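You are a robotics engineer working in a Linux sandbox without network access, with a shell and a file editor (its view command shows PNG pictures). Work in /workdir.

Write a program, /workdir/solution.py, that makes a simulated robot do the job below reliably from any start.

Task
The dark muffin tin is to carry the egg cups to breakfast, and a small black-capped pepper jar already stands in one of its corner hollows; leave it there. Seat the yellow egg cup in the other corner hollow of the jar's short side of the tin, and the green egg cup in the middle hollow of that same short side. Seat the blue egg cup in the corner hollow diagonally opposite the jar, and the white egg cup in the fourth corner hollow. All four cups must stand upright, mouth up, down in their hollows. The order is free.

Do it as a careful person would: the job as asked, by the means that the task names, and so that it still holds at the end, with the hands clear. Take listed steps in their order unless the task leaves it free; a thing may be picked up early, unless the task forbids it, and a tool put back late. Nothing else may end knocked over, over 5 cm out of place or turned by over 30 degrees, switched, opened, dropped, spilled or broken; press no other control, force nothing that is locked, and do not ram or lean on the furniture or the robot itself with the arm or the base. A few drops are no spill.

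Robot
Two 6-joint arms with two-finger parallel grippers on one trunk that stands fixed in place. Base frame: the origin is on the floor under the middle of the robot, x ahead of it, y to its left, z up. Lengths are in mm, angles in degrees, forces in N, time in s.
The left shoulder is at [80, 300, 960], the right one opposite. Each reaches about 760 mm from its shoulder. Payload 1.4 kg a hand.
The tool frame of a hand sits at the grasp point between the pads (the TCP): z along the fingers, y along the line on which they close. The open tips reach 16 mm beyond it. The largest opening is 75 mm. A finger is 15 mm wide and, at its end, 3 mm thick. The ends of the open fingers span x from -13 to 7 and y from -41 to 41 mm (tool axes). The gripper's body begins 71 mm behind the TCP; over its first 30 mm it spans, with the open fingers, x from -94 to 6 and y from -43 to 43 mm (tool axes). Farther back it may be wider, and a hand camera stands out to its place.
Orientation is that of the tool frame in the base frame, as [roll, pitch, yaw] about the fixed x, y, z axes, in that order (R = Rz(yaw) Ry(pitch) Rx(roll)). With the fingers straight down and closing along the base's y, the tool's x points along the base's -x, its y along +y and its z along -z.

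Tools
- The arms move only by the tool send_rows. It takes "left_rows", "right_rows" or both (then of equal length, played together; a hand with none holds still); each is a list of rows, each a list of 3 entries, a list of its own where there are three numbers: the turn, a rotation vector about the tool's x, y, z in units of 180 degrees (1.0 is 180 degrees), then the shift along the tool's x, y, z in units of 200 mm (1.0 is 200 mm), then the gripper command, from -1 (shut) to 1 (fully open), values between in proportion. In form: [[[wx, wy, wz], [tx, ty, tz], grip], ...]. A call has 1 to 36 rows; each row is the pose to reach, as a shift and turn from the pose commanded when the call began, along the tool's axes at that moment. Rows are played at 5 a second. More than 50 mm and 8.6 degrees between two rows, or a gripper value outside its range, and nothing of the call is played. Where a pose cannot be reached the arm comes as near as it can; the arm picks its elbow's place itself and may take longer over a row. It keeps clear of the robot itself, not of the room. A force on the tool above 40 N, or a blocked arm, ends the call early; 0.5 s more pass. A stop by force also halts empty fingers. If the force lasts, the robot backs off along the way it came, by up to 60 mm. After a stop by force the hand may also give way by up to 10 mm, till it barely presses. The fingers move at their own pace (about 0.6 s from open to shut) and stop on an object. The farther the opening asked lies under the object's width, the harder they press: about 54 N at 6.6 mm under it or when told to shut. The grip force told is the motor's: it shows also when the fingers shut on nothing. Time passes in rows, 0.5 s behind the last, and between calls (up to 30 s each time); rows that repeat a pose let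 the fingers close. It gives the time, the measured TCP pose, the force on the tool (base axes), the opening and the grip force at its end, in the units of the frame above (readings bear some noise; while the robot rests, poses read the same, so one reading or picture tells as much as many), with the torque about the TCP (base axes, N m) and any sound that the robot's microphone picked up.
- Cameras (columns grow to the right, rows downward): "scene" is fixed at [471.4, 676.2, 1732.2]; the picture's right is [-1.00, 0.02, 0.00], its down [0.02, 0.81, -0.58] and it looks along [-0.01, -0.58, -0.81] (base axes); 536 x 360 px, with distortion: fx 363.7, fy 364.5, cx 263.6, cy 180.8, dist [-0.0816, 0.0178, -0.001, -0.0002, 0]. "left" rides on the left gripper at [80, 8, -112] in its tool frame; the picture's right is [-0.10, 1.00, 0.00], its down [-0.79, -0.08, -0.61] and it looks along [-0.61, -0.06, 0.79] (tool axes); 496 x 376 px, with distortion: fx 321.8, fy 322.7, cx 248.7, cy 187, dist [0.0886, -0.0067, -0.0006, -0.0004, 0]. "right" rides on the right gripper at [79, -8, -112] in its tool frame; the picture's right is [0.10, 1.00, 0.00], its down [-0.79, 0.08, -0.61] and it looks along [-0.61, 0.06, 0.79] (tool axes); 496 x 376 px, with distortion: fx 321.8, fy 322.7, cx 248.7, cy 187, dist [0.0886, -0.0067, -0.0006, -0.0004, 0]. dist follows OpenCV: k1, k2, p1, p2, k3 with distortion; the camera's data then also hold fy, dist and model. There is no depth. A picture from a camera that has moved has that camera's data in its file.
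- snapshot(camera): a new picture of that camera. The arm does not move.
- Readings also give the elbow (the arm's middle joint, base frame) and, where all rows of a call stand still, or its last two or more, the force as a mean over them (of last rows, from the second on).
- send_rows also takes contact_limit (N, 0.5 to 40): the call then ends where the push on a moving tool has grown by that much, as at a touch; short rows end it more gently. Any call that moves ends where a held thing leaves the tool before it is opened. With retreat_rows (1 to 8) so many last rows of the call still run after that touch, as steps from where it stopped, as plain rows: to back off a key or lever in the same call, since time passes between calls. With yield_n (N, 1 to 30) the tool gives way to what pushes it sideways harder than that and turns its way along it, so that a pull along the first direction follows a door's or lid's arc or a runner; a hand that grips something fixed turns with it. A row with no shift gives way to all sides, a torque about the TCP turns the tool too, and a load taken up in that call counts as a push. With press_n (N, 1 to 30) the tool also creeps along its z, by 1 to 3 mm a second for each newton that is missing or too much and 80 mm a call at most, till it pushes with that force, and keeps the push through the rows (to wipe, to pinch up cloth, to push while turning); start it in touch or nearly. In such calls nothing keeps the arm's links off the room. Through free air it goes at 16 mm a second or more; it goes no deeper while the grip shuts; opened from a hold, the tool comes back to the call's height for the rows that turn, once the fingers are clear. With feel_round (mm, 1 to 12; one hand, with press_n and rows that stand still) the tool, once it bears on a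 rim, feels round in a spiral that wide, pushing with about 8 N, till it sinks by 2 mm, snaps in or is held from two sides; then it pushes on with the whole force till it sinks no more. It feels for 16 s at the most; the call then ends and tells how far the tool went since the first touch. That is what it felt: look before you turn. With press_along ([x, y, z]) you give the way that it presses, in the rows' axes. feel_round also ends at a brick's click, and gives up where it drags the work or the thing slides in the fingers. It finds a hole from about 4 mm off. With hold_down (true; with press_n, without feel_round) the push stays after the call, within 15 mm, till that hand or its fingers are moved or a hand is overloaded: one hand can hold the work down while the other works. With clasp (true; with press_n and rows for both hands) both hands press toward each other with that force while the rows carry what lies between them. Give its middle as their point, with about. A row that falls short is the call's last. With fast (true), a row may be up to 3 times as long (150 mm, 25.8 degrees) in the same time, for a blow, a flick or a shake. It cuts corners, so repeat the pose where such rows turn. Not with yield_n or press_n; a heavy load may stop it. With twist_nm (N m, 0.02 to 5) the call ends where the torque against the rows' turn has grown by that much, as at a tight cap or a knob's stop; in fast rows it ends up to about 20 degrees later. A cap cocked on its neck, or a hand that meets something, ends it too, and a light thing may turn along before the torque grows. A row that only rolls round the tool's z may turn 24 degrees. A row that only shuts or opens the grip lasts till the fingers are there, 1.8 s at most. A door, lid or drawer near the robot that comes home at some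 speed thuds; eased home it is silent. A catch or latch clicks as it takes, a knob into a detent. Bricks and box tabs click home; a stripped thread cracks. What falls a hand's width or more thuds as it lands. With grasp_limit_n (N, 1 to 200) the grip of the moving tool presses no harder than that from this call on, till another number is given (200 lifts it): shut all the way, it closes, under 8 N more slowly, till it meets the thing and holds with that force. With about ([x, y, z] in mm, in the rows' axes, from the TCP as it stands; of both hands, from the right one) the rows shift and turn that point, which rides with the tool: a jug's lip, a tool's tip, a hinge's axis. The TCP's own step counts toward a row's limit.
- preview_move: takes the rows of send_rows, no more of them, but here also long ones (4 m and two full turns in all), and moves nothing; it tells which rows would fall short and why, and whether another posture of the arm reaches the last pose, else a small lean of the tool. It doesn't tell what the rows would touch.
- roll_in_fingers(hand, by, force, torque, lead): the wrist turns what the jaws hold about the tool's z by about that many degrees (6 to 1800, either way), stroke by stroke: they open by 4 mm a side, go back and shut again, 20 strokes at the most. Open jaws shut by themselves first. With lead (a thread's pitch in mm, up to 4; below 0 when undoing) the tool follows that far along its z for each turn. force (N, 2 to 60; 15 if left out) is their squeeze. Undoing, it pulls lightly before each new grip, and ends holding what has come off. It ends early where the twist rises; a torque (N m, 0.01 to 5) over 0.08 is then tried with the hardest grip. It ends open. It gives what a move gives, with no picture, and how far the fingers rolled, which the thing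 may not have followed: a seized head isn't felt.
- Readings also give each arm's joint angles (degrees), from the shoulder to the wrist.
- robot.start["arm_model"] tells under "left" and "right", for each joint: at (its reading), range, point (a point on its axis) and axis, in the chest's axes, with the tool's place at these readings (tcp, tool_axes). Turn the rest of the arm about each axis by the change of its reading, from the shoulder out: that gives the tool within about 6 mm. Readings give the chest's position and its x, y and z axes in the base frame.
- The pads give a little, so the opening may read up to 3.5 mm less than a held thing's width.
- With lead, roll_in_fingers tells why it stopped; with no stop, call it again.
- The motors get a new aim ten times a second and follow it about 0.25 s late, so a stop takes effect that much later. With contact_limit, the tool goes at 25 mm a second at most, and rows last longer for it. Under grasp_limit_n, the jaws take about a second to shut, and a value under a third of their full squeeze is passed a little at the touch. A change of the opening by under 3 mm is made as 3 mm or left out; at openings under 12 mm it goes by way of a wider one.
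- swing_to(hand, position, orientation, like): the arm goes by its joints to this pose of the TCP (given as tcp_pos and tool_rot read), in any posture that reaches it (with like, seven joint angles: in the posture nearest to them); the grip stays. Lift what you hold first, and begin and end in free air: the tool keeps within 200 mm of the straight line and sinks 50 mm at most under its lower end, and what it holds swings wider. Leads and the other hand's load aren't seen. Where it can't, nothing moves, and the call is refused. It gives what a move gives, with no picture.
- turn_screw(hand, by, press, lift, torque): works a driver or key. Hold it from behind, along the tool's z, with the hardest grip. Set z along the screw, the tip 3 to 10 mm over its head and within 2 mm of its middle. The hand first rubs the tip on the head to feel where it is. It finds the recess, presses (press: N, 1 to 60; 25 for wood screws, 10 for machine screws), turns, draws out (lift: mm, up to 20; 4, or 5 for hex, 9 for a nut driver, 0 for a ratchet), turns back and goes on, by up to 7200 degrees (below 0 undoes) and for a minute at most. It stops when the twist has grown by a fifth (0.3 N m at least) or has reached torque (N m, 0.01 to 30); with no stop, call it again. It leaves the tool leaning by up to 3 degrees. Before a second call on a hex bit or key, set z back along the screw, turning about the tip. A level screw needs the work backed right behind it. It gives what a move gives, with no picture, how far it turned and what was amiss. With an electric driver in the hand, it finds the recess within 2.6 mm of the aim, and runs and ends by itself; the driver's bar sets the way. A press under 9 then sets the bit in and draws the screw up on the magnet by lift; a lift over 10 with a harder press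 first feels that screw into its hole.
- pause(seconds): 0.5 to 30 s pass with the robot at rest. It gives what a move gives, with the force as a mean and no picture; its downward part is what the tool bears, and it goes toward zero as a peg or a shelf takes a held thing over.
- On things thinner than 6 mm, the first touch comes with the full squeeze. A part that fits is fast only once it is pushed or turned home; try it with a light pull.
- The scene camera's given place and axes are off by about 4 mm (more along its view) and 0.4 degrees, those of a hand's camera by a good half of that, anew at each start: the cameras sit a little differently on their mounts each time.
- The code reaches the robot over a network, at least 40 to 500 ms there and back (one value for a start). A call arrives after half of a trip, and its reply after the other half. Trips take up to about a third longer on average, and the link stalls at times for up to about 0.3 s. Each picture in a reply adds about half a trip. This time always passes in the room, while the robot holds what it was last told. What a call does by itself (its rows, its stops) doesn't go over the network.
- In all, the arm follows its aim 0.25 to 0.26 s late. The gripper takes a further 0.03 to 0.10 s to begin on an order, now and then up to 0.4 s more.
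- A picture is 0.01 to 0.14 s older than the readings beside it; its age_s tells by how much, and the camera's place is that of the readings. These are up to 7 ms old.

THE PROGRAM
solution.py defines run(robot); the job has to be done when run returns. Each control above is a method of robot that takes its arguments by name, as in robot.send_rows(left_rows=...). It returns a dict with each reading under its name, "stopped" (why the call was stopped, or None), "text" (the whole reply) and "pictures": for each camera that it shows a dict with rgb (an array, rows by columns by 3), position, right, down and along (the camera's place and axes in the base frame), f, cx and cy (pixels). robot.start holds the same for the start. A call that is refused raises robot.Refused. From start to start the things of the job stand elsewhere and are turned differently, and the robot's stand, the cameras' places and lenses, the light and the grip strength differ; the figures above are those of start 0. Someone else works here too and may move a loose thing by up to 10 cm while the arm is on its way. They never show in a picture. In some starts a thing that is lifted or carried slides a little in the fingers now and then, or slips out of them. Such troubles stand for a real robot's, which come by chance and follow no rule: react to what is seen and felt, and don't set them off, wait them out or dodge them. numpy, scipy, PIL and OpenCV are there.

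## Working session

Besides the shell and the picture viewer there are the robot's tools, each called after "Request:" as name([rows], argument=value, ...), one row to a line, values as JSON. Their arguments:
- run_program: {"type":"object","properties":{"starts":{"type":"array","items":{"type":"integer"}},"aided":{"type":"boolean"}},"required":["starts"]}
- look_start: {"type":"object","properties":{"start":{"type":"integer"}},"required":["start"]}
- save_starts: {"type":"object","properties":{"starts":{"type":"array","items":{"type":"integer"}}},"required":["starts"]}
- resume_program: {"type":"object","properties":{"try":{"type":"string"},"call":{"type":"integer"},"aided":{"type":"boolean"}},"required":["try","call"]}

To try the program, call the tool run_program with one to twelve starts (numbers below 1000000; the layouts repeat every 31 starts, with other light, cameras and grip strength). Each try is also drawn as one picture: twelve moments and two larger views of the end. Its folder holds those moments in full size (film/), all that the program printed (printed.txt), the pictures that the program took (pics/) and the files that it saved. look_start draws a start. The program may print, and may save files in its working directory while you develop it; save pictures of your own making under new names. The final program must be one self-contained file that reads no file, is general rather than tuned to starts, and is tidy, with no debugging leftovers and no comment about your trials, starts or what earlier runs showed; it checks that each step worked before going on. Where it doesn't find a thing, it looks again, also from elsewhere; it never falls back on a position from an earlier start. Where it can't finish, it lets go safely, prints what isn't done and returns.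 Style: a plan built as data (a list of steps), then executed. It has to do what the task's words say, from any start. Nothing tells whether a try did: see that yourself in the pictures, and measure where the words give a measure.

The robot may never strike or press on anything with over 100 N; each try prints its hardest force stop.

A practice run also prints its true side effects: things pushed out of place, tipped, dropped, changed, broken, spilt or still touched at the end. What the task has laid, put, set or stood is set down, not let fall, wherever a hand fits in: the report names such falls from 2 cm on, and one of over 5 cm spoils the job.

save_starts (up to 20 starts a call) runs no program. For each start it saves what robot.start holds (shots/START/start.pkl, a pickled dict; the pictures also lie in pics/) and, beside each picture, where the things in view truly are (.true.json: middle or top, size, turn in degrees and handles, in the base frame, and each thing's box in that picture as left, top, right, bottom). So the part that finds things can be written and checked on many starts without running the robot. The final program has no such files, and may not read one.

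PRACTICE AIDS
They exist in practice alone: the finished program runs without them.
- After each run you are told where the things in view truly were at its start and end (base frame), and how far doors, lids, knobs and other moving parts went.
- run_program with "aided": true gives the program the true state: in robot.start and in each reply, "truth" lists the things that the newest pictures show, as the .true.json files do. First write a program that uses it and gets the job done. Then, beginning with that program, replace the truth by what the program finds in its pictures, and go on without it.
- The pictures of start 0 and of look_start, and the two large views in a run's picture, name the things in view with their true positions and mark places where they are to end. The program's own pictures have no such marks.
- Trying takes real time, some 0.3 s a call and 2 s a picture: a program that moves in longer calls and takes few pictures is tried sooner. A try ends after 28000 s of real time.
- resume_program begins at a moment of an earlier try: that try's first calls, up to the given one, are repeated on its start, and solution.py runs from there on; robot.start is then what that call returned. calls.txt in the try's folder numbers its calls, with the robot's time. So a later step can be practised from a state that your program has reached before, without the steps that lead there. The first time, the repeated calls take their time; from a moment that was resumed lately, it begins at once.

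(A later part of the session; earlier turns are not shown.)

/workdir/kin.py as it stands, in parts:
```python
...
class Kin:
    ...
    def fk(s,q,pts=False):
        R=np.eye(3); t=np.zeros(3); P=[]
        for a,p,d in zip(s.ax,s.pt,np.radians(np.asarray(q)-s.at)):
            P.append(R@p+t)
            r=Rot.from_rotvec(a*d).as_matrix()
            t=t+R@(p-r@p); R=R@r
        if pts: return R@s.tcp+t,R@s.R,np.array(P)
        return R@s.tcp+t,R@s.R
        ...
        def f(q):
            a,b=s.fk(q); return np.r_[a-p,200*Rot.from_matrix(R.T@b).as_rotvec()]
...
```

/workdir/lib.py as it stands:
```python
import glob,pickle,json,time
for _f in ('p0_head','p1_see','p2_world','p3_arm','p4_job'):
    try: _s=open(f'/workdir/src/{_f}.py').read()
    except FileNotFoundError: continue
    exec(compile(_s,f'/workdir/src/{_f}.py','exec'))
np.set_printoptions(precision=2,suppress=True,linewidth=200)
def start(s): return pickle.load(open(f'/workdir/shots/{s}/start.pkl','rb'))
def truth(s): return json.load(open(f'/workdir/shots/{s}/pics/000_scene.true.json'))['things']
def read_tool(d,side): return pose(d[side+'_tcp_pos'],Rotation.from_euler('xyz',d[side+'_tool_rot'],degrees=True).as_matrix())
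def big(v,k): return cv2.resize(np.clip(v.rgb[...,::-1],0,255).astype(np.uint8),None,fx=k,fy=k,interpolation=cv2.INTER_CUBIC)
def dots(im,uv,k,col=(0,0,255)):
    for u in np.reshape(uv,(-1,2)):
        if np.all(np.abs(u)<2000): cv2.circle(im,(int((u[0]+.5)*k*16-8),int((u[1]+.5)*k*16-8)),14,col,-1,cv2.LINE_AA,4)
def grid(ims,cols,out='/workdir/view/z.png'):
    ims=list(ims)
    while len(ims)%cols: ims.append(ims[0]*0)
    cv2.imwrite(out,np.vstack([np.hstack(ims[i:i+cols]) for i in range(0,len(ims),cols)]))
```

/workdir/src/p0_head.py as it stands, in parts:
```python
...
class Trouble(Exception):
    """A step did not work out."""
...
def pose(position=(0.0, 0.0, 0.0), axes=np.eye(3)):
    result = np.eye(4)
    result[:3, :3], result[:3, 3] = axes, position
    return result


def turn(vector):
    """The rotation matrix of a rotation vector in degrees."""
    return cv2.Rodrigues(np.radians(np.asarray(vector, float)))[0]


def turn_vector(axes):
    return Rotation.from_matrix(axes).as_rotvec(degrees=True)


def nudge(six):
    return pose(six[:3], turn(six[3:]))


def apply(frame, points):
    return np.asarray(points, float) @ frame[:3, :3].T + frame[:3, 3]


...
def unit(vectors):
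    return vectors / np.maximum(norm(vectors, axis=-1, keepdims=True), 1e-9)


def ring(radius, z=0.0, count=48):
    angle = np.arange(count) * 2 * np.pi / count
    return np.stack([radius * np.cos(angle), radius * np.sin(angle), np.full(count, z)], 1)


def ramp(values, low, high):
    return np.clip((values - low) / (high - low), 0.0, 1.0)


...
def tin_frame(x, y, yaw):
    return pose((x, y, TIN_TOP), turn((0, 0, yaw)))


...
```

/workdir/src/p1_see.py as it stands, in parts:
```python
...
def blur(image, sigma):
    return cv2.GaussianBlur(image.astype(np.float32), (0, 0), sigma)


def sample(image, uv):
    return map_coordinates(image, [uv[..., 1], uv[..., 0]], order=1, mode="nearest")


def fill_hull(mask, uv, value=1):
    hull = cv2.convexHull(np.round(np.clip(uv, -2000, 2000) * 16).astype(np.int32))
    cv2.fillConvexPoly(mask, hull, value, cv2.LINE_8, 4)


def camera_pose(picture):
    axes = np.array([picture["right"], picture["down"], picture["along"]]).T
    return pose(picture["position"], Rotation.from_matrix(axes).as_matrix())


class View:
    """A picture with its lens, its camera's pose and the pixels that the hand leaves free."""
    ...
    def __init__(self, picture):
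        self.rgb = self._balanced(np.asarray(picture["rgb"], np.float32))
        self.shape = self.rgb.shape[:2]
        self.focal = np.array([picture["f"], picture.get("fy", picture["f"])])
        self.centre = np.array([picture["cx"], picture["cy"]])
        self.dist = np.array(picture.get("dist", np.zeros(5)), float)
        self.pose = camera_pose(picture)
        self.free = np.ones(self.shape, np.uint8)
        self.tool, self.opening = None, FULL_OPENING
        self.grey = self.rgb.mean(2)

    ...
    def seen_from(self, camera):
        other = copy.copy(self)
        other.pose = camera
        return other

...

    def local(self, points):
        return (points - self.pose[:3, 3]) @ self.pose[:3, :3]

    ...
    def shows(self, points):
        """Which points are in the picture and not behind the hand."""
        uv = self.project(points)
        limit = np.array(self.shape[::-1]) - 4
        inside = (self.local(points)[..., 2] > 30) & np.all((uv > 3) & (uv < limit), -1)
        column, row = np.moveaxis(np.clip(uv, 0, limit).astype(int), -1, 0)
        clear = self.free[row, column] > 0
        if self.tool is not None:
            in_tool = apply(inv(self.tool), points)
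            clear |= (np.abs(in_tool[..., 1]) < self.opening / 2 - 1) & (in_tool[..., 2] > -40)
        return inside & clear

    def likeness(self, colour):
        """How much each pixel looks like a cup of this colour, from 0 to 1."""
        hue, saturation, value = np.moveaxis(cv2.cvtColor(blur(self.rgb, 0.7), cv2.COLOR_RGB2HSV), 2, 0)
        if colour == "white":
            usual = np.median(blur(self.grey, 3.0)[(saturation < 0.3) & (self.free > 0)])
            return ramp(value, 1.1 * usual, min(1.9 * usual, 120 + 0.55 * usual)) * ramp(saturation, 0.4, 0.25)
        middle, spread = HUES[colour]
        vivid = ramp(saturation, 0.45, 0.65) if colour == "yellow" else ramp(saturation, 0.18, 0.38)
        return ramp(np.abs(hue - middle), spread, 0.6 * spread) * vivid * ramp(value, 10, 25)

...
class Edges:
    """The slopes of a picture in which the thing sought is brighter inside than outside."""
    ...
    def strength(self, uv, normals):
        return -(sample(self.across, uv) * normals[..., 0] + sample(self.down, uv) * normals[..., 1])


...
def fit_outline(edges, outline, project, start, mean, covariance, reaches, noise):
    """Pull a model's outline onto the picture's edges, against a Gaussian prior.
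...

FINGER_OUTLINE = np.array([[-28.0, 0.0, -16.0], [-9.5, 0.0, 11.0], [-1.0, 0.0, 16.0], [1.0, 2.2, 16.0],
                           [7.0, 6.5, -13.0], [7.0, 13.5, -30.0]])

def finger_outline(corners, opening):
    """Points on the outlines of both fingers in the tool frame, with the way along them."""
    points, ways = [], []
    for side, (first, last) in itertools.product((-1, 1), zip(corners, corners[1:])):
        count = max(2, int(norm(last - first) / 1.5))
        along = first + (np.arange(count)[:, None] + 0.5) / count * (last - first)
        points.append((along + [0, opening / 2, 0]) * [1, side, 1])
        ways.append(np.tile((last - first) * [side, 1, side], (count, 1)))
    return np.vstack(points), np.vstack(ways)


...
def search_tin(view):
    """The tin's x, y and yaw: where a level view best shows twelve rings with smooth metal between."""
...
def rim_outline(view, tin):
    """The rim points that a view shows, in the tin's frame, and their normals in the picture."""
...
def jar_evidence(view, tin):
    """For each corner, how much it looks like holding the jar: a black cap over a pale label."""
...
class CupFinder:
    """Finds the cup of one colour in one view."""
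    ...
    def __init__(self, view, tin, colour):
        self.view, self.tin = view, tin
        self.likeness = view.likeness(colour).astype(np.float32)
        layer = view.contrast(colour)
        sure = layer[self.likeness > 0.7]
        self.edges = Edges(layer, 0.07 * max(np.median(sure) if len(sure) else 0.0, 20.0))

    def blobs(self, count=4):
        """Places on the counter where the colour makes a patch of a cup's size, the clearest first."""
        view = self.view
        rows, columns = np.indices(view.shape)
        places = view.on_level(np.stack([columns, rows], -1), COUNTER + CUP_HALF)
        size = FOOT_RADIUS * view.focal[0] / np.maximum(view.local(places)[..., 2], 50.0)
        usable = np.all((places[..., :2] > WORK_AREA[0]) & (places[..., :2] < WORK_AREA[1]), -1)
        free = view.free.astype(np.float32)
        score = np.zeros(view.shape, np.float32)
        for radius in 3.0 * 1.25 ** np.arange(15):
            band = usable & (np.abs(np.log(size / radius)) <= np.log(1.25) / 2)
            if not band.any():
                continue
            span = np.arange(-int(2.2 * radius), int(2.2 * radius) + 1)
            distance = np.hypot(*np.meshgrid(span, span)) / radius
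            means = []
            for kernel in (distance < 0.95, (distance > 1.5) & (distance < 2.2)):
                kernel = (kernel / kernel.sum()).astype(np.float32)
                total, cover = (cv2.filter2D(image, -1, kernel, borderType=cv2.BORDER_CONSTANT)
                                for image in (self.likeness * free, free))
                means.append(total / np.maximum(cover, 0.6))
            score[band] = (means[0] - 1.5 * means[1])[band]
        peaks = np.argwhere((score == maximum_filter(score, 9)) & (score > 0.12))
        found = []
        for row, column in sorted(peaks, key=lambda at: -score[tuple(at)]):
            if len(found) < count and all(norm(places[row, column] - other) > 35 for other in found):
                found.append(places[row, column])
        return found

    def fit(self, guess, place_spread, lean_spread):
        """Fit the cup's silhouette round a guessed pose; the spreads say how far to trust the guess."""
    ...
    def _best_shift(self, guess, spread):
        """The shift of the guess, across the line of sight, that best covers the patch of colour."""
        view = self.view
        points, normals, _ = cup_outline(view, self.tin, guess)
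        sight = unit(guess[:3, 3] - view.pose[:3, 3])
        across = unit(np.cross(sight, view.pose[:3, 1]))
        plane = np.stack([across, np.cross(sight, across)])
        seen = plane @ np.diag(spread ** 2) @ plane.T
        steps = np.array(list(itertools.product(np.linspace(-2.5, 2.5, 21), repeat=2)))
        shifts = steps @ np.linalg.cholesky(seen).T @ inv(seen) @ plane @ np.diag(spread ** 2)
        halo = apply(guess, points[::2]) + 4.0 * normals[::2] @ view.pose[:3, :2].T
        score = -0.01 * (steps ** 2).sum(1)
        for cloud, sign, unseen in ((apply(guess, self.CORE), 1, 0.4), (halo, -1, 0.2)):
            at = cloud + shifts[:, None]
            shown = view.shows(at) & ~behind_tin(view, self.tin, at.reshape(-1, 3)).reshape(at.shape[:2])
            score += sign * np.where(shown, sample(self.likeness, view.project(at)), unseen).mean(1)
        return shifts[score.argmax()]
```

View /workdir/view/z.png

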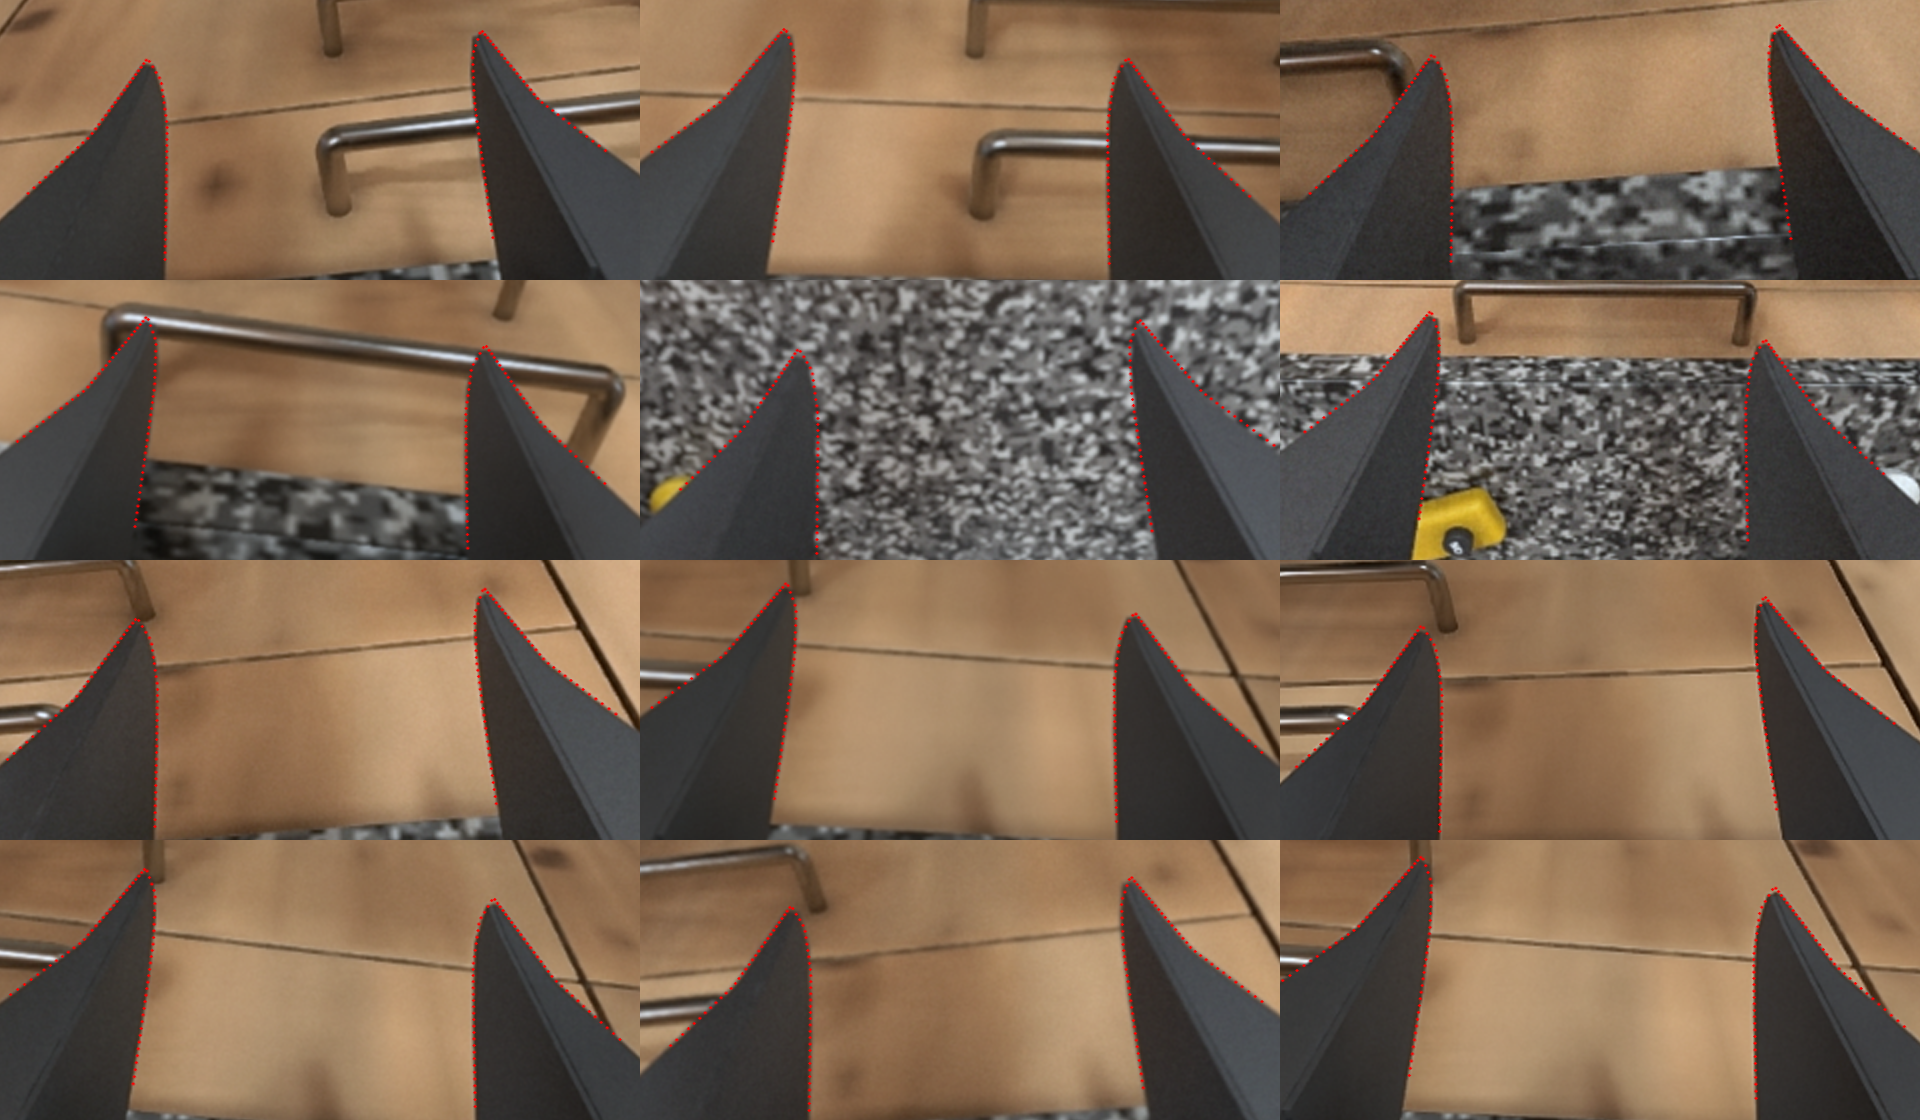

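```bash
cd /workdir; python3 - <<'E'
s=open('src/p1_see.py').read()
a=s.index('FINGER_OUTLINE = '); b=s.index('def finger_outline')
s=s[:a]+'''FINGER_OUTLINE = np.array([[-28.7, 0.0, -16.0], [-9.2, 0.0, 11.1], [0.5, 0.0, 15.0], [4.5, 1.8, 14.0],
                           [7.0, 6.9, -13.3], [7.0, 13.9, -30.0]])


'''+s[b:]
open('src/p1_see.py','w').write(s)
E
cat > src/p2_world.py <<'E'

# ---------------------------------------------------------------- what is known of the room

class Calibration:
    """A Kalman filter over the tin's x, y and yaw and the pose error of each camera's carrier."""

    SLOTS = {"scene": np.arange(3, 9), "left": np.arange(9, 15), "right": np.arange(15, 21)}
    TIN_SPREAD = np.array([10.0, 10.0, 2.0])
    HAND_SPREAD = np.repeat([4.5, 3.0], 3)
    HAND_DRIFT = np.repeat([1.3, 0.45], 3)

    def __init__(self):
        self.state = np.zeros(21)
        spread = np.r_[self.TIN_SPREAD, np.repeat([4.0, 0.4], 3), self.HAND_SPREAD, self.HAND_SPREAD]
        self.covariance = np.diag(spread ** 2)
        self.last_place = {}

    @property
    def tin(self):
        return tin_frame(*self.state[:3])

    def error(self, camera):
        """The true pose of a camera's carrier in the frame of its read pose."""
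        return nudge(self.state[self.SLOTS[camera]])

    def reset_tin(self, place):
        self.state[:3] = place
        self.covariance[:3], self.covariance[:, :3] = 0.0, 0.0
        self.covariance[:3, :3] = np.diag(self.TIN_SPREAD ** 2)

    def drift(self, camera, place):
        """A hand's error changes as it travels, and the tin may have been brushed."""
        travel = norm(place - self.last_place.get(camera, place))
        self.last_place[camera] = place
        if camera != "scene":
            slots = self.SLOTS[camera]
            self.covariance[slots, slots] += self.HAND_DRIFT ** 2 * (0.05 + travel / 150)
        self.covariance[[0, 1, 2], [0, 1, 2]] += np.array([0.3, 0.3, 0.1]) ** 2

    def match(self, view, camera, read, mount):
        """Fit the hollows' rims in a view whose camera sits at mount on a carrier read at read."""
        slots = np.r_[0:3, self.SLOTS[camera]]
        mean, covariance = self.state[slots], self.covariance[np.ix_(slots, slots)]
        edges = Edges(-np.log(view.grey + 10), 0.02)

        def seen(values):
            return view.seen_from(read @ nudge(values[3:]) @ mount)

        def outline(values):
            return rim_outline(seen(values), tin_frame(*values[:3]))

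        def project(values, points):
            return seen(values).project(apply(tin_frame(*values[:3]), points))

        points, normals = outline(mean)
        if len(points) < 40:
            return None
        draws = np.random.default_rng(0).multivariate_normal(mean, covariance, 250, method="eigh")
        draws[0] = mean
        uv = np.stack([project(values, points[::2]) for values in draws])
        doubt = float(np.clip(np.median(norm(uv - uv[0], axis=2)), 2.0, 14.0))
        wide = Edges(-blur(np.log(view.grey + 10), doubt / 5), 0.02 / max(1.0, doubt / 5))
        ranked = np.argsort(-np.clip(wide.strength(uv, normals[::2]), -1, 1).mean(1))
        reaches = [max(2.0, share * doubt) for share in (1.0, 0.8, 0.6, 0.4, 0.25, 0.0, 0.0)]
        fits = [fit_outline(edges, outline, project, start, mean, covariance, reaches, 2.0)
                for start in [mean, *draws[ranked[:3]]]]

        def merit(fit):
            change = fit.values - mean
            return fit.support * len(points) - change @ inv(covariance) @ change

        return max((fit for fit in fits if fit), key=merit, default=None)

    def accept(self, camera, fit):
        slots = np.r_[0:3, self.SLOTS[camera]]
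        prior = self.covariance[np.ix_(slots, slots)]
        gain = self.covariance[:, slots] @ inv(prior)
        self.state = self.state + gain @ (fit.values - self.state[slots])
        self.covariance = self.covariance - gain @ (prior - fit.covariance) @ gain.T
        self.covariance = (self.covariance + self.covariance.T) / 2

E
cat > t_scene.py <<'E'
from lib import *
names=['white','green','yellow','blue']
for s in range(31):
    d=start(s); T=truth(s); t0=time.time()
    jar=[x['centre'] for x in T if x['name']=='pepper jar'][0]; tt=np.array([jar[0]-83,jar[1]-120])
    v=View(d['pictures']['scene']); g=search_tin(v); t1=time.time()
    cal=Calibration(); cal.reset_tin(g); f=cal.match(v,'scene',v.pose,np.eye(4)); cal.accept('scene',f); v.pose=v.pose@cal.error('scene')
    ev=jar_evidence(v,cal.tin); k=norm(apply(cal.tin,CORNERS)[:,:2]-jar[:2],axis=1).argmin()
    o=f'{s} tin {(g-[*tt,90]).round(0)} {(cal.state[:3]-[*tt,90]).round(1)} {f.support:.2f} jar {ev[k]:.2f} {np.delete(ev,k).max():.2f} |'
    for n,c in zip(names,[x['centre'] for x in T if x['name']=='egg cup']):
        F=CupFinder(v,cal.tin,n); S=[F.fit(pose(b),(8,8,1),1) for b in F.blobs()]; S=sorted([x for x in S if x],key=lambda x:-x.score)
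        good=[x for x in S if norm(x.pose[:3,3]-c)<25]; bad=[x for x in S if norm(x.pose[:3,3]-c)>=25]
        o+=f' {n[0]} '+(f'{good[0].score:.2f}/{norm(good[0].pose[:2,3]-c[:2]-(cal.state[:2]-tt)):.0f}' if good else 'MISS')+(f'({bad[0].score:.2f})' if bad else '')
    print(o,f'{t1-t0:.1f} {time.time()-t1:.1f}')
E
python3 t_scene.py
```

```text
0 tin [  0. -12.   0.] [ 2.  -9.9  0.2] 0.85 jar 1.30 -0.49 | w MISS(0.62) g 0.98/1(0.39) y 0.90/2(0.61) b 0.99/4 0.2 1.2
1 tin [-5.  5.  0.] [-3.1  4.9  0.3] 0.78 jar 1.30 -0.60 | w 0.13/18(0.47) g 0.87/3(0.44) y 0.85/3(0.41) b 0.97/2 0.2 1.1
2 tin [-10.  -5.   0.] [-6.   2.7  0.6] 0.80 jar 1.28 -0.49 | w 0.08/23(0.45) g 0.84/4(0.34) y 0.73/3 b 0.98/3(0.01) 0.2 1.1
3 tin [-2. -8.  0.] [-2.7 -5.1  0.3] 0.73 jar 1.30 -0.70 | w 0.81/4(0.41) g 0.93/1(0.50) y 0.88/1(0.02) b 0.98/1 0.2 1.2
4 tin [0. 0. 0.] [ 2.2 -3.4 -0.2] 0.82 jar 1.30 -0.40 | w 0.96/1(0.50) g 0.84/1(0.40) y 0.81/3 b 0.99/1(0.01) 0.2 1.1
5 tin [ 2. 10.  0.] [4.7 3.8 0.4] 0.72 jar 1.30 -0.20 | w 0.82/4(0.47) g 0.91/3(0.34) y 0.89/3(0.37) b 0.94/3 0.2 1.2
6 tin [-2.  8.  0.] [-0.9  8.  -0. ] 0.88 jar 1.18 -0.20 | w MISS(0.59) g 0.91/3(0.32) y 0.82/3 b 0.98/1(0.03) 0.2 1.1
7 tin [ 15. -15.   0.] [ 15.5 -13.5   0.2] 0.71 jar 1.30 -0.68 | w MISS(0.78) g 0.91/2(0.54) y 0.40/6(0.28) b MISS(0.99) 0.2 1.1
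8 tin [-2.  0.  0.] [ 0.  -2.7 -0.3] 0.79 jar 1.30 -0.68 | w 0.87/4(0.51) g 0.92/2(0.54) y 0.82/3(0.62) b 0.99/3 0.2 1.1
9 tin [ -2. -12.   0.] [ -0.9 -13.6  -0.4] 0.77 jar 1.30 -0.54 | w 0.82/4(0.43) g 0.99/1(0.37) y 0.91/2(0.67) b 0.98/5 0.2 1.0
10 tin [-2.  8.  0.] [0.6 1.9 0.4] 0.76 jar 1.30 -0.66 | w MISS(0.45) g 0.97/2(0.41) y 0.91/2(0.51) b 0.98/2 0.2 1.1
11 tin [0. 0. 0.] [ 5.8 -3.9 -0. ] 0.82 jar 1.05 -0.31 | w 0.11/18(0.55) g 0.95/1(0.54) y 0.81/1(0.13) b 1.00/3(0.05) 0.2 0.9
12 tin [ 0. 10.  0.] [2.6 5.  0.2] 0.75 jar 1.30 -0.70 | w 0.83/3(0.50) g 0.94/1(0.47) y 0.88/2(0.14) b 0.98/0 0.2 1.1
13 tin [2. 0. 0.] [ 2.1 -0.3  0. ] 0.76 jar 1.30 -0.70 | w 0.88/3(0.58) g 0.97/1(0.47) y 0.88/0(0.41) b 0.98/3 0.2 1.1
14 tin [2. 0. 0.] [4.1 3.2 0.3] 0.72 jar 1.30 -0.20 | w 0.88/5(0.56) g 0.95/1(0.45) y 0.93/1(0.32) b 0.98/0 0.2 1.3
15 tin [-12.   2.   0.] [-9.1  2.   0.2] 0.75 jar 1.30 -0.45 | w 0.88/0(0.35) g 0.71/4(0.37) y 0.79/2 b 0.98/1(0.01) 0.2 1.2
16 tin [-5. -8.  0.] [-2.8 -8.5 -0.2] 0.76 jar 1.30 -0.62 | w 0.81/4(0.43) g 0.99/1(0.37) y 0.87/1(0.60) b 0.98/3 0.2 1.0
17 tin [ 2. -2.  0.] [ 2.4 -0.8  0. ] 0.75 jar 1.30 -0.55 | w 0.84/2(0.40) g 0.94/0(0.47) y 0.90/0(0.22) b 0.99/1 0.2 1.1
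18 tin [5. 8. 0.] [ 6.2  6.1 -0.2] 0.76 jar 1.30 -0.53 | w MISS(0.47) g 0.83/3(0.54) y 0.86/3(0.43) b 0.98/1 0.2 1.1
19 tin [0. 5. 0.] [ 2.1  0.7 -0.2] 0.75 jar 1.30 -0.55 | w 0.80/1(0.45) g 0.96/1(0.46) y 0.90/0(0.21) b 0.98/2 0.2 1.1
20 tin [0. 2. 0.] [ 1.7 -1.1  0. ] 0.68 jar 1.30 -0.65 | w MISS(0.87) g 0.91/1(0.35) y 0.89/2(0.20) b 0.98/3 0.2 1.2
21 tin [-20.  -8.   0.] [-17.7  -7.8  -0.1] 0.78 jar 1.30 -0.70 | w MISS(0.53) g 0.93/1(0.49) y 0.52/3(0.08) b 0.99/4 0.2 1.0
22 tin [  8. -10.   0.] [ 8.1 -7.7  0.1] 0.77 jar 1.30 -0.55 | w 0.20/30(0.57) g 0.99/0(0.40) y 0.49/2(0.64) b 0.99/4 0.2 1.0
23 tin [-12.  15.   0.] [-5.1  7.2  0.1] 0.77 jar 1.30 -0.58 | w 0.89/0(0.53) g 0.95/2(0.52) y 0.86/2(0.28) b 1.00/1 0.2 1.1
24 tin [ -2. -10.   0.] [-3.5 -0.1 -0.3] 0.75 jar 1.30 -0.69 | w 0.89/5(0.53) g 0.94/1(0.47) y 0.56/1(0.22) b 0.99/4 0.2 1.1
25 tin [-2. -5.  0.] [ 0.  -2.1  0.3] 0.77 jar 1.30 -0.53 | w 0.63/1(0.49) g 0.86/1(0.50) y 0.84/1(0.40) b 0.99/3(0.01) 0.2 1.3
26 tin [0. 8. 0.] [1.3 1.2 0.2] 0.75 jar 1.30 -0.29 | w 0.80/4(0.40) g 0.94/2(0.45) y 0.90/2(0.35) b 0.95/1 0.2 1.2
27 tin [-8.  5.  0.] [-2.4  0.5  0.2] 0.76 jar 1.30 -0.61 | w 0.87/1(0.54) g 0.95/0(0.40) y 0.89/1(0.03) b 0.99/1 0.2 1.1
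28 tin [2. 2. 0.] [2.4 4.6 0.5] 0.75 jar 1.30 -0.54 | w 0.89/3(0.47) g 0.94/1(0.39) y 0.72/1 b 0.99/3 0.2 1.1
29 tin [-2. 10.  0.] [ 0.6 -1.  -0. ] 0.76 jar 1.30 -0.70 | w 0.87/2(0.48) g 0.98/2(0.51) y 0.88/2(0.63) b 0.99/2 0.2 1.1
30 tin [ -8. -10.   0.] [-1.  -3.6  0. ] 0.74 jar 1.30 -0.62 | w MISS(0.48) g 0.84/2(0.47) y 0.83/2(0.46) b 1.00/2 0.2 1.2
```

```bash
cd /workdir; cat > t_w.py <<'E'
from lib import *
ims=[]
for s in (0,2,6,10,11,21):
    d=start(s); T=truth(s); c=[x['centre'] for x in T if x['name']=='egg cup'][0]
    v=View(d['pictures']['scene']); F=CupFinder(v,tin_frame(*search_tin(v)),'white')
    im=cv2.cvtColor((F.likeness*255).astype(np.uint8),8)
    for i,b in enumerate(F.blobs(8)): cv2.putText(im,str(i),tuple(v.project(b).astype(int)+[5,0]),0,.5,(0,0,255),2)
    cv2.circle(im,tuple(v.project(np.array(c)).astype(int)),18,(0,255,0)); ims.append(im)
grid(ims,3)
E
python3 t_w.py
```

```text
(no output)
```

View /workdir/view/z.png

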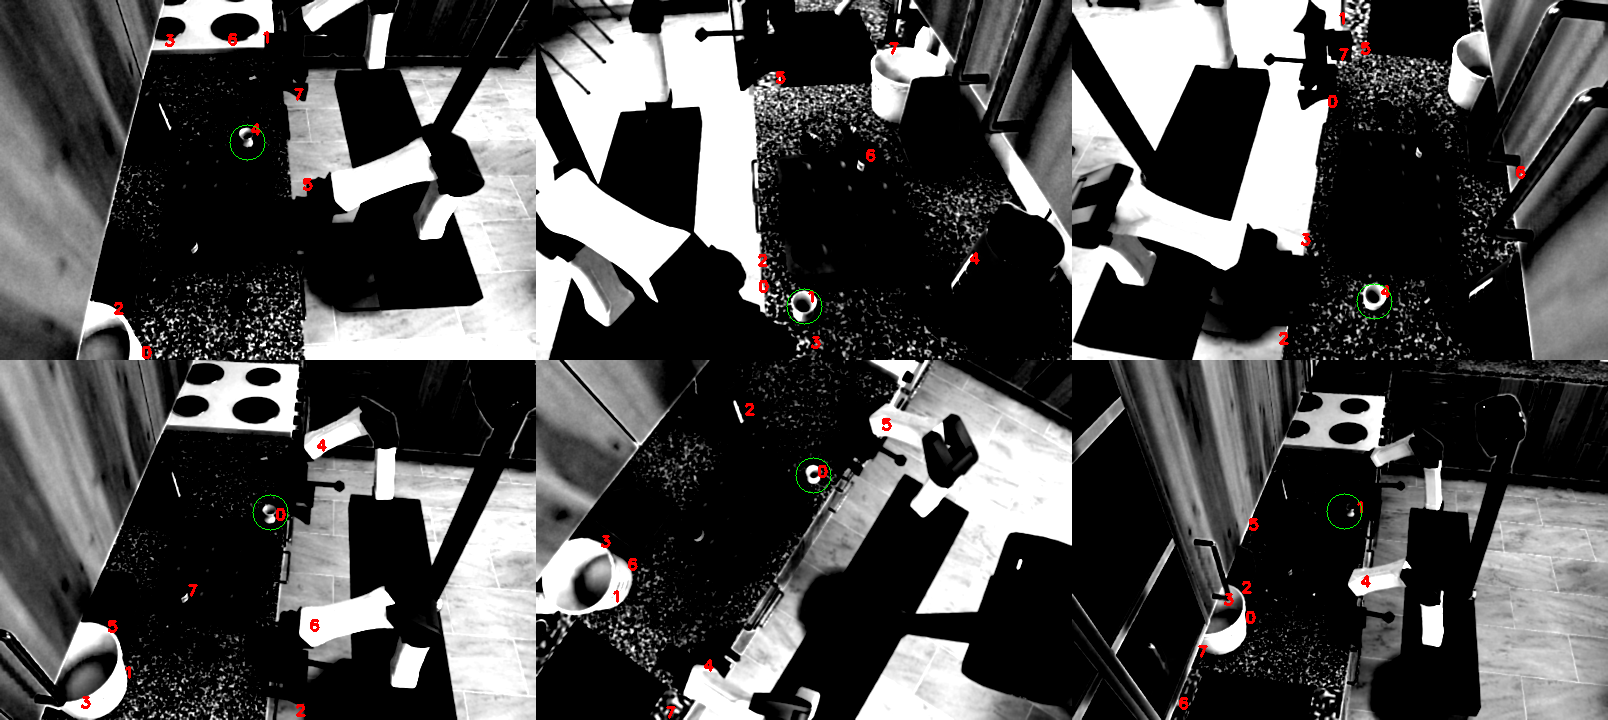

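```bash
cd /workdir; python3 - <<'E'
s=open('src/p1_see.py').read()
s=s.replace('''    def likeness(self, colour):
        """How much each pixel looks like a cup of this colour, from 0 to 1."""''','''    def usual_grey(self, tin):
        """The middling brightness of the tin and the counter round it."""
        u, v = np.meshgrid(np.arange(-320, 321, 10), np.arange(-150, 151, 10))
        near = apply(tin, np.stack([u, v, 0 * u], -1))
        smooth, shown = blur(self.grey, 2.5), self.shows(near)
        return np.median(sample(smooth, self.project(near[shown])) if shown.sum() > 60 else smooth[self.free > 0])

    def likeness(self, colour, tin):
        """How much each pixel looks like a cup of this colour, from 0 to 1."""''')
s=s.replace('''            usual = np.median(blur(self.grey, 3.0)[(saturation < 0.3) & (self.free > 0)])
            return ramp(value, 1.1 * usual, min(1.9 * usual, 120 + 0.55 * usual))''','''            usual = self.usual_grey(tin)
            return ramp(value, 1.15 * usual, min(2.0 * usual, 120 + 0.6 * usual))''')
s=s.replace("view.likeness(colour)","view.likeness(colour, tin)")
s=s.replace("def blobs(self, count=4)","def blobs(self, count=8)")
s=s.replace('''        halo = apply(guess, points[::2]) + 4.0 * normals[::2] @ view.pose[:3, :2].T
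        score = -0.01 * (steps ** 2).sum(1)
        for cloud, sign, unseen in ((apply(guess, self.CORE), 1, 0.4), (halo, -1, 0.2)):''','''        edge, outward = apply(guess, points[::2]), normals[::2] @ view.pose[:3, :2].T
        score = -0.01 * (steps ** 2).sum(1)
        for cloud, sign, unseen in ((apply(guess, self.CORE), 0.4, 0.4), (edge - 3.0 * outward, 1, 0.4),
                                    (edge + 3.5 * outward, -1, 0.2)):''')
open('src/p1_see.py','w').write(s)
s=open('t_scene.py').read()
s=s.replace("good=[x for x in S if norm(x.pose[:3,3]-c)<25]; bad=[x for x in S if norm(x.pose[:3,3]-c)>=25]","cc=np.array(c)+np.r_[cal.state[:2]-tt,0]; good=[x for x in S if norm(x.pose[:3,3]-cc)<25]; bad=[x for x in S if norm(x.pose[:3,3]-cc)>=25]")
s=s.replace("o=f'{s} tin {(g-[*tt,90]).round(0)} {(cal.state[:3]-[*tt,90]).round(1)} {f.support:.2f} jar {ev[k]:.2f} {np.delete(ev,k).max():.2f} |'","o=f'{s}'").replace(",f'{t1-t0:.1f} {time.time()-t1:.1f}'","")
open('t_scene.py','w').write(s)
E
python3 t_scene.py
```

```text
0 w 0.87/5(0.60) g 0.98/1(0.40) y 0.90/2(0.58) b 0.99/4
1 w 0.88/2(0.50) g 0.88/3(0.43) y 0.85/3(0.46) b 0.97/3
2 w 0.88/2(0.55) g 0.84/4(0.34) y 0.74/3 b 0.98/3(-0.01)
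3 w 0.85/3(0.41) g 0.93/1(0.50) y 0.88/1(0.02) b 0.98/2
4 w 0.95/1(0.60) g 0.84/1(0.39) y 0.81/3 b 0.99/1(0.01)
5 w 0.85/3(0.58) g 0.91/3(0.35) y 0.89/3(0.37) b 0.96/3
6 w 0.91/1(0.60) g 0.91/3(0.30) y 0.82/3 b 0.98/1(-0.02)
7 w 0.91/9(0.66) g 0.91/2(0.55) y 0.51/3(0.27) b 0.99/6
8 w 0.95/3(0.70) g 0.92/2(0.54) y 0.82/4(0.59) b 0.99/3
9 w 0.88/4(0.57) g 0.99/2(0.38) y 0.91/2(0.65) b 0.98/5
10 w 0.92/3(0.56) g 0.97/2(0.41) y 0.91/2(0.55) b 0.98/1
11 w 0.93/2(0.55) g 0.95/1(0.53) y 0.80/1(0.04) b 1.00/3(0.03)
12 w 0.91/2(0.51) g 0.94/1(0.47) y 0.88/2(0.16) b 0.99/0
13 w 0.88/3(0.63) g 0.97/1(0.47) y 0.88/0(0.42) b 0.98/3
14 w 0.93/3(0.60) g 0.95/1(0.45) y 0.93/1(0.56) b 0.98/0
15 w 0.94/0(0.65) g 0.72/4(0.37) y 0.78/3 b 0.98/1(-0.01)
16 w 0.89/4(0.56) g 0.99/1(0.39) y 0.87/0(0.60) b 0.98/3
17 w 0.88/1(0.47) g 0.94/0(0.47) y 0.91/0(0.23) b 0.99/1
18 w 0.59/1(0.49) g 0.82/4(0.55) y 0.86/2(0.44) b 0.98/1
19 w 0.87/1(0.50) g 0.96/1(0.47) y 0.90/0(0.56) b 0.98/2
20 w 0.89/5(0.92) g 0.91/1(0.35) y 0.90/2(0.61) b 0.98/3
21 w 0.85/3(0.64) g 0.93/1(0.49) y 0.55/1(0.08) b 0.99/4
22 w 0.88/4(0.68) g 0.99/0(0.39) y 0.51/1(0.63) b 0.99/4
23 w 0.93/0(0.59) g 0.95/2(0.51) y 0.86/2(0.27) b 1.00/1
24 w 0.93/5(0.49) g 0.94/1(0.47) y 0.56/1(0.66) b 1.00/3
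25 w 0.71/2(0.51) g 0.85/1(0.49) y 0.84/1(0.40) b 0.99/3(-0.02)
26 w 0.84/3(0.39) g 0.94/2(0.44) y 0.90/2(0.35) b 0.96/1
27 w 0.92/1(0.54) g 0.95/0(0.41) y 0.89/0(0.04) b 0.99/1
28 w 0.92/3(0.51) g 0.94/1(0.38) y 0.73/2 b 0.99/3
29 w 0.91/2(0.52) g 0.98/2(0.50) y 0.88/2(0.62) b 0.99/2
30 w 0.60/2(0.52) g 0.84/2(0.49) y 0.83/1(0.47) b 1.00/2
```

```bash
cd /workdir; df -h . | tail -1; python3 - <<'E'
s=open('src/p1_see.py').read()
s=s.replace('''        self.free = np.ones(self.shape, np.uint8)
''','''        self.free = np.ones(self.shape, np.uint8)
        self.covered = np.zeros(self.shape, np.uint8)
''')
s=s.replace('''    def local(self, points):''','''    def behind(self, solids):
        """The same view, with what lies behind these convex point sets counted as unseen."""
        other = copy.copy(self)
        other.covered = np.zeros(self.shape, np.uint8)
        for points in solids:
            if self.local(points)[:, 2].min() > 20:
                fill_hull(other.covered, self.project(points))
        other.covered = cv2.dilate(other.covered, np.ones((5, 5), np.uint8))
        return other

    def local(self, points):''')
s=s.replace("        return inside & clear\n","        return inside & clear & (self.covered[row, column] == 0)\n")
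open('src/p1_see.py','w').write(s)
E
cat > src/p3_arm.py <<'E'

# ---------------------------------------------------------------- the arms

def hand_axes(heading, pitch):
    """Fingers closing level, leaning by pitch from straight down toward the heading."""
    return turn((0, 0, heading)) @ turn((0, -pitch, 0)) @ np.diag([-1.0, 1.0, -1.0])


def between(first, last, share):
    swing = turn_vector(last[:3, :3] @ first[:3, :3].T)
    return pose(first[:3, 3] + share * (last[:3, 3] - first[:3, 3]), turn(share * swing) @ first[:3, :3])


def path_through(poses, step, angle_step=6.0):
    """Poses along straight legs, without the first, at most step and angle_step apart."""
    path = []
    for first, last in zip(poses, poses[1:]):
        swing = turn_vector(last[:3, :3] @ first[:3, :3].T)
        shift = last[:3, 3] - first[:3, 3]
        count = int(np.ceil(max(norm(shift) / step, norm(swing) / angle_step, 1.0)))
        path += [pose(first[:3, 3] + shift * i / count, turn(swing * i / count) @ first[:3, :3])
                 for i in range(1, count + 1)]
    return np.array(path)


class Reach:
    """Closed-form joint angles of an arm with a turning base, three parallel joints and a wrist."""

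    MM_PER_DEGREE = 3.5

    def __init__(self, model, chest):
        points = np.array(model["point"]) + chest
        roll_axis = unit(np.array(model["axis"][6]))
        wrist = points[6] + roll_axis * ((points[5] - points[6]) @ roll_axis)
        tool = pose(np.array(model["tcp"]) + chest, Rotation.from_matrix(np.array(model["tool_axes"]).T).as_matrix())
        self.base = points[0, :2]
        self.shoulder = np.array([norm(points[1, :2] - self.base), points[1, 2]])
        self.links = norm([points[3] - points[1], points[4] - points[3], wrist - points[4]], axis=1)
        self.wrist = apply(inv(tool), wrist)
        ranges, now = np.array(model["range"]), np.array(model["at"])
        angles = self._solve(tool[None])[0][0]
        bending = ranges[[1, 3, 4]] + (angles[:3] - now[[1, 3, 4]])[:, None]
        bending[1, 0] = -np.inf
        self.limits = np.vstack([bending, ranges[5:] - ranges[5:].mean(1, keepdims=True)])

    def heading(self, place):
        return float(np.degrees(np.arctan2(place[1] - self.base[1], place[0] - self.base[0])))

    def _solve(self, tools):
        upper, fore, stub = self.links
        wrist = tools[:, :3, :3] @ self.wrist + tools[:, :3, 3]
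        radial = np.c_[wrist[:, :2] - self.base, np.zeros(len(tools))]
        radius, radial = norm(radial, axis=1), unit(radial)
        lateral, along = np.cross([0, 0, 1], radial), tools[:, :3, 2]
        slope = np.arctan2((along * radial).sum(1), along[:, 2]) % (2 * np.pi)
        out = radius - stub * np.sin(slope) - self.shoulder[0]
        up = wrist[:, 2] - stub * np.cos(slope) - self.shoulder[1]
        span = np.hypot(out, up)
        elbow = np.arccos(np.clip((span ** 2 - upper ** 2 - fore ** 2) / (2 * upper * fore), -1, 1))
        shoulder = np.arctan2(out, up) - np.arctan2(fore * np.sin(elbow), upper + fore * np.cos(elbow))
        sway_axis = unit(np.cross(lateral, along))
        roll = np.arctan2((tools[:, :3, 1] * sway_axis).sum(1), (tools[:, :3, 0] * sway_axis).sum(1))
        sway = np.arcsin(np.clip((along * lateral).sum(1), -1, 1))
        return np.degrees(np.stack([shoulder, elbow, slope - shoulder - elbow, sway, roll], 1)), upper + fore - span

    def angles(self, tools):
        return self._solve(np.asarray(tools))[0]

    def slack(self, tools):
        """Roughly how many mm each tool pose lies within reach (below 0: out of reach)."""
        angles, spare = self._solve(np.asarray(tools))
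        room = np.minimum(angles - self.limits[:, 0], self.limits[:, 1] - angles).min(1)
        return np.minimum(spare, room * self.MM_PER_DEGREE)


class Arm:
    """One arm.  Goals are true tool poses; the calibration turns them into readings to aim at."""

    def __init__(self, robot, side, calibration):
        self.robot, self.side, self.calibration = robot, side, calibration
        self.reach = Reach(robot.start["arm_model"][side], np.array(robot.start["chest position"]))
        self._note(robot.start)
        self.aim = self.read
        self.grip = 1.0
        self.given_mount = inv(self.read) @ camera_pose(robot.start["pictures"][side])
        self.mount = self.given_mount
        self.load, self.held = None, None

    def _note(self, reply):
        axes = Rotation.from_euler("xyz", reply[self.side + "_tool_rot"], degrees=True).as_matrix()
        self.read = pose(reply[self.side + "_tcp_pos"], axes)
        self.opening = reply[self.side + "_gripper_width"]

    @property
    def tool(self):
        return self.read @ self.calibration.error(self.side)

    def _play(self, aims, **options):
        for first in range(0, len(aims), 36):
            batch = aims[first:first + 36]
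            steps = inv(self.aim) @ batch
            rows = [[(turn_vector(step[:3, :3]) / 180).tolist(), (step[:3, 3] / 200).tolist(), self.grip]
                    for step in steps]
            try:
                reply = self.robot.send_rows(**{self.side + "_rows": rows}, **options)
            except self.robot.Refused as refusal:
                raise Trouble(f"the {self.side} arm refused a move: {refusal}") from refusal
            self._note(reply)
            self.aim = self.read if reply["stopped"] else batch[-1]
            if reply["stopped"]:
                raise Trouble(f"the {self.side} arm was stopped: {reply['stopped']}")

    def move(self, goals, speed, keep_lag=False):
        """Go straight through the goals; with keep_lag the aim stays as far ahead of the tool as now."""
        aims = np.array(goals) @ inv(self.calibration.error(self.side))
        if keep_lag:
            aims[:, :3, 3] += self.aim[:3, 3] - self.read[:3, 3]
            aims[:, :3, :3] = self.aim[:3, :3] @ self.read[:3, :3].T @ aims[:, :3, :3]
        path = path_through([self.aim, *aims], speed / 5)
        if self.reach.slack(path).min() < min(1.0, self.reach.slack([self.aim])[0] - 0.5):
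            raise Trouble(f"the {self.side} arm cannot reach that way")
        eased = between(path[-2] if len(path) > 1 else self.aim, path[-1], 0.7)
        self._play(np.array([*path[:-1], eased, path[-1]]))

    def trim(self, goal, tolerance, tries=3):
        """Work the soft joints up to a goal nearby."""
        for _ in range(tries):
            if norm(goal[:3, 3] - self.tool[:3, 3]) < tolerance:
                return
            self.move([goal], 50, keep_lag=True)

    def set_opening(self, opening, **options):
        self.grip = float(np.clip(2 * opening / FULL_OPENING - 1, -1, 1))
        self._play(np.array([self.aim] * 2), **options)


def hand_spheres(opening):
    """Spheres (x, y, z, radius) in the tool frame that cover the fingers, the body and the camera."""
    finger = np.array([[1, 1.5, 13, 3], [-7, 1.5, 9, 3], [3, 2, 4, 4], [2, 3, -7, 5], [-14, 2, -3, 4],
                       [0, 6, -22, 8], [-22, 4, -18, 6], [-2, 10, -40, 11], [-34, 8, -38, 10],
                       [-5, 11, -62, 13], [-48, 11, -60, 13]], float) + [0, opening / 2, 0, 0]
    body = [[x, y, -88, 18] for x in (-78, -44, -10) for y in (-30, 0, 30)]
    camera = [[20, 0, -112, 12], [48, 0, -112, 12], [80, 0, -112, 22]]
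    wrist = [[-44, 0, -130, 42], [-44, 0, -175, 42], [-90, 0, -166, 36], [-44, 0, -240, 45]]
    return np.vstack([finger, finger * [1, -1, 1, 1], body, camera, wrist])


CUP_SPHERES = np.vstack([np.c_[ring(radius, z, 10), np.full(10, 4.0)] for radius, z in ((16.5, -18), (19, 18))])


class Obstacles:
    """The counter, the tin with its hollows, and upright posts (x, y, radius, top)."""

    def __init__(self, tin, posts):
        self.into_tin, self.posts = inv(tin), np.reshape(posts, (-1, 4))

    def gap(self, frames, spheres):
        """For each frame, the least gap between the spheres that it carries and any obstacle."""
        frames = np.asarray(frames)
        points = np.einsum("nij,kj->nki", frames[:, :3, :3], spheres[:, :3]) + frames[:, None, :3, 3]
        local = apply(self.into_tin, points)
        outside = self._distance(np.abs(local[..., 0]) - TIN_HALF[0], np.abs(local[..., 1]) - TIN_HALF[1])
        off_axis = norm(local[..., None, :2] - HOLLOWS[:, :2], axis=-1).min(-1)
        wall = np.interp(points[..., 2], (TIN_FLOOR, TIN_TOP), (HOLLOW_FLOOR_RADIUS, HOLLOW_RADIUS))
        gaps = np.minimum(self._distance(np.maximum(outside, wall - off_axis), local[..., 2]), points[..., 2] - COUNTER)
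        for x, y, radius, top in self.posts:
            gaps = np.minimum(gaps, self._distance(norm(points[..., :2] - (x, y), axis=-1) - radius, points[..., 2] - top))
        return (gaps - spheres[:, 3]).min(1)

    @staticmethod
    def _distance(first, second):
        """The signed distance from a solid that lies where both measures are below 0."""
        return np.hypot(np.maximum(first, 0), np.maximum(second, 0)) + np.minimum(np.maximum(first, second), 0)

E
cat > t_reach.py <<'E'
from lib import *
from kin import Kin
for s,side in ((0,'left'),(2,'right'),(1,'left')):
    d=start(s); r=Reach(d['arm_model'][side],np.array(d['chest position'])); k=Kin(d['arm_model'][side]); print(r.links,r.wrist,r.shoulder,r.limits.tolist())
    rng=np.random.default_rng(0)
    for i in range(3):
        q=rng.uniform([-40,0,20,-40,20,-110],[40,70,120,85,160,110]); p,R=k.fk(q); print(q,r.angles([pose(p,R)])[0],r.slack([pose(p,R)]))
E
python3 t_reach.py
```

```text
/dev/vda        252G  1.5G   80G   2% /
[264.02 252.21  74.05] [ -43.98    0.02 -166.29] [ 20.  959.8] [[-87.98625785217781, 118.01374214782219], [-inf, 161.22323401121002], [-74.23838332816426, 101.76161667183574], [-88.0, 88.0], [-118.0, 118.0]]
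[ 10.96  18.89  24.1  -37.93 133.86  90.81] [ 19.08   9.89 -23.91  43.85  90.82] [1.92]
[   8.53   51.06   74.36   76.88  134.22 -109.4 ] [  51.03   60.64   90.63   44.22 -109.42] [30.04]
[ 28.59   2.35  92.97 -18.04 140.85   9.12] [ 2.35 79.15 -4.23 50.84  9.12] [118.26]
[263.98 252.33  73.98] [ -44.04   -0.02 -166.31] [ 20.02 960.  ] [[-88.0244202961761, 117.9755797038239], [-inf, 161.2639706306413], [-74.24362975953534, 101.75637024046466], [-88.0, 88.0], [-118.0, 118.0]]
[ 10.96  18.89  24.1  -37.93 133.86  90.81] [ 18.95  10.19 -24.12 -43.85 -90.77] [2.04]
[   8.53   51.06   74.36   76.88  134.22 -109.4 ] [ 51.05  60.63  90.65 -44.21 109.37] [30.2]
[ 28.59   2.35  92.97 -18.04 140.85   9.12] [  2.35  79.2   -4.29 -50.86  -9.12] [118.43]
[264.01 252.24  73.91] [ -43.99   -0.06 -166.3 ] [ 20.01 960.  ] [[-88.00200544497011, 117.99799455502989], [-inf, 161.25549538226042], [-74.25250649567772, 101.74749350432228], [-88.0, 88.0], [-118.0, 118.0]]
[ 10.96  18.89  24.1  -37.93 133.86  90.81] [ 18.82  10.45 -24.21  43.85  90.83] [2.14]
[   8.53   51.06   74.36   76.88  134.22 -109.4 ] [  51.03   60.68   90.59   44.22 -109.41] [30.05]
[ 28.59   2.35  92.97 -18.04 140.85   9.12] [ 2.32 79.25 -4.3  50.84  9.12] [118.54]
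```

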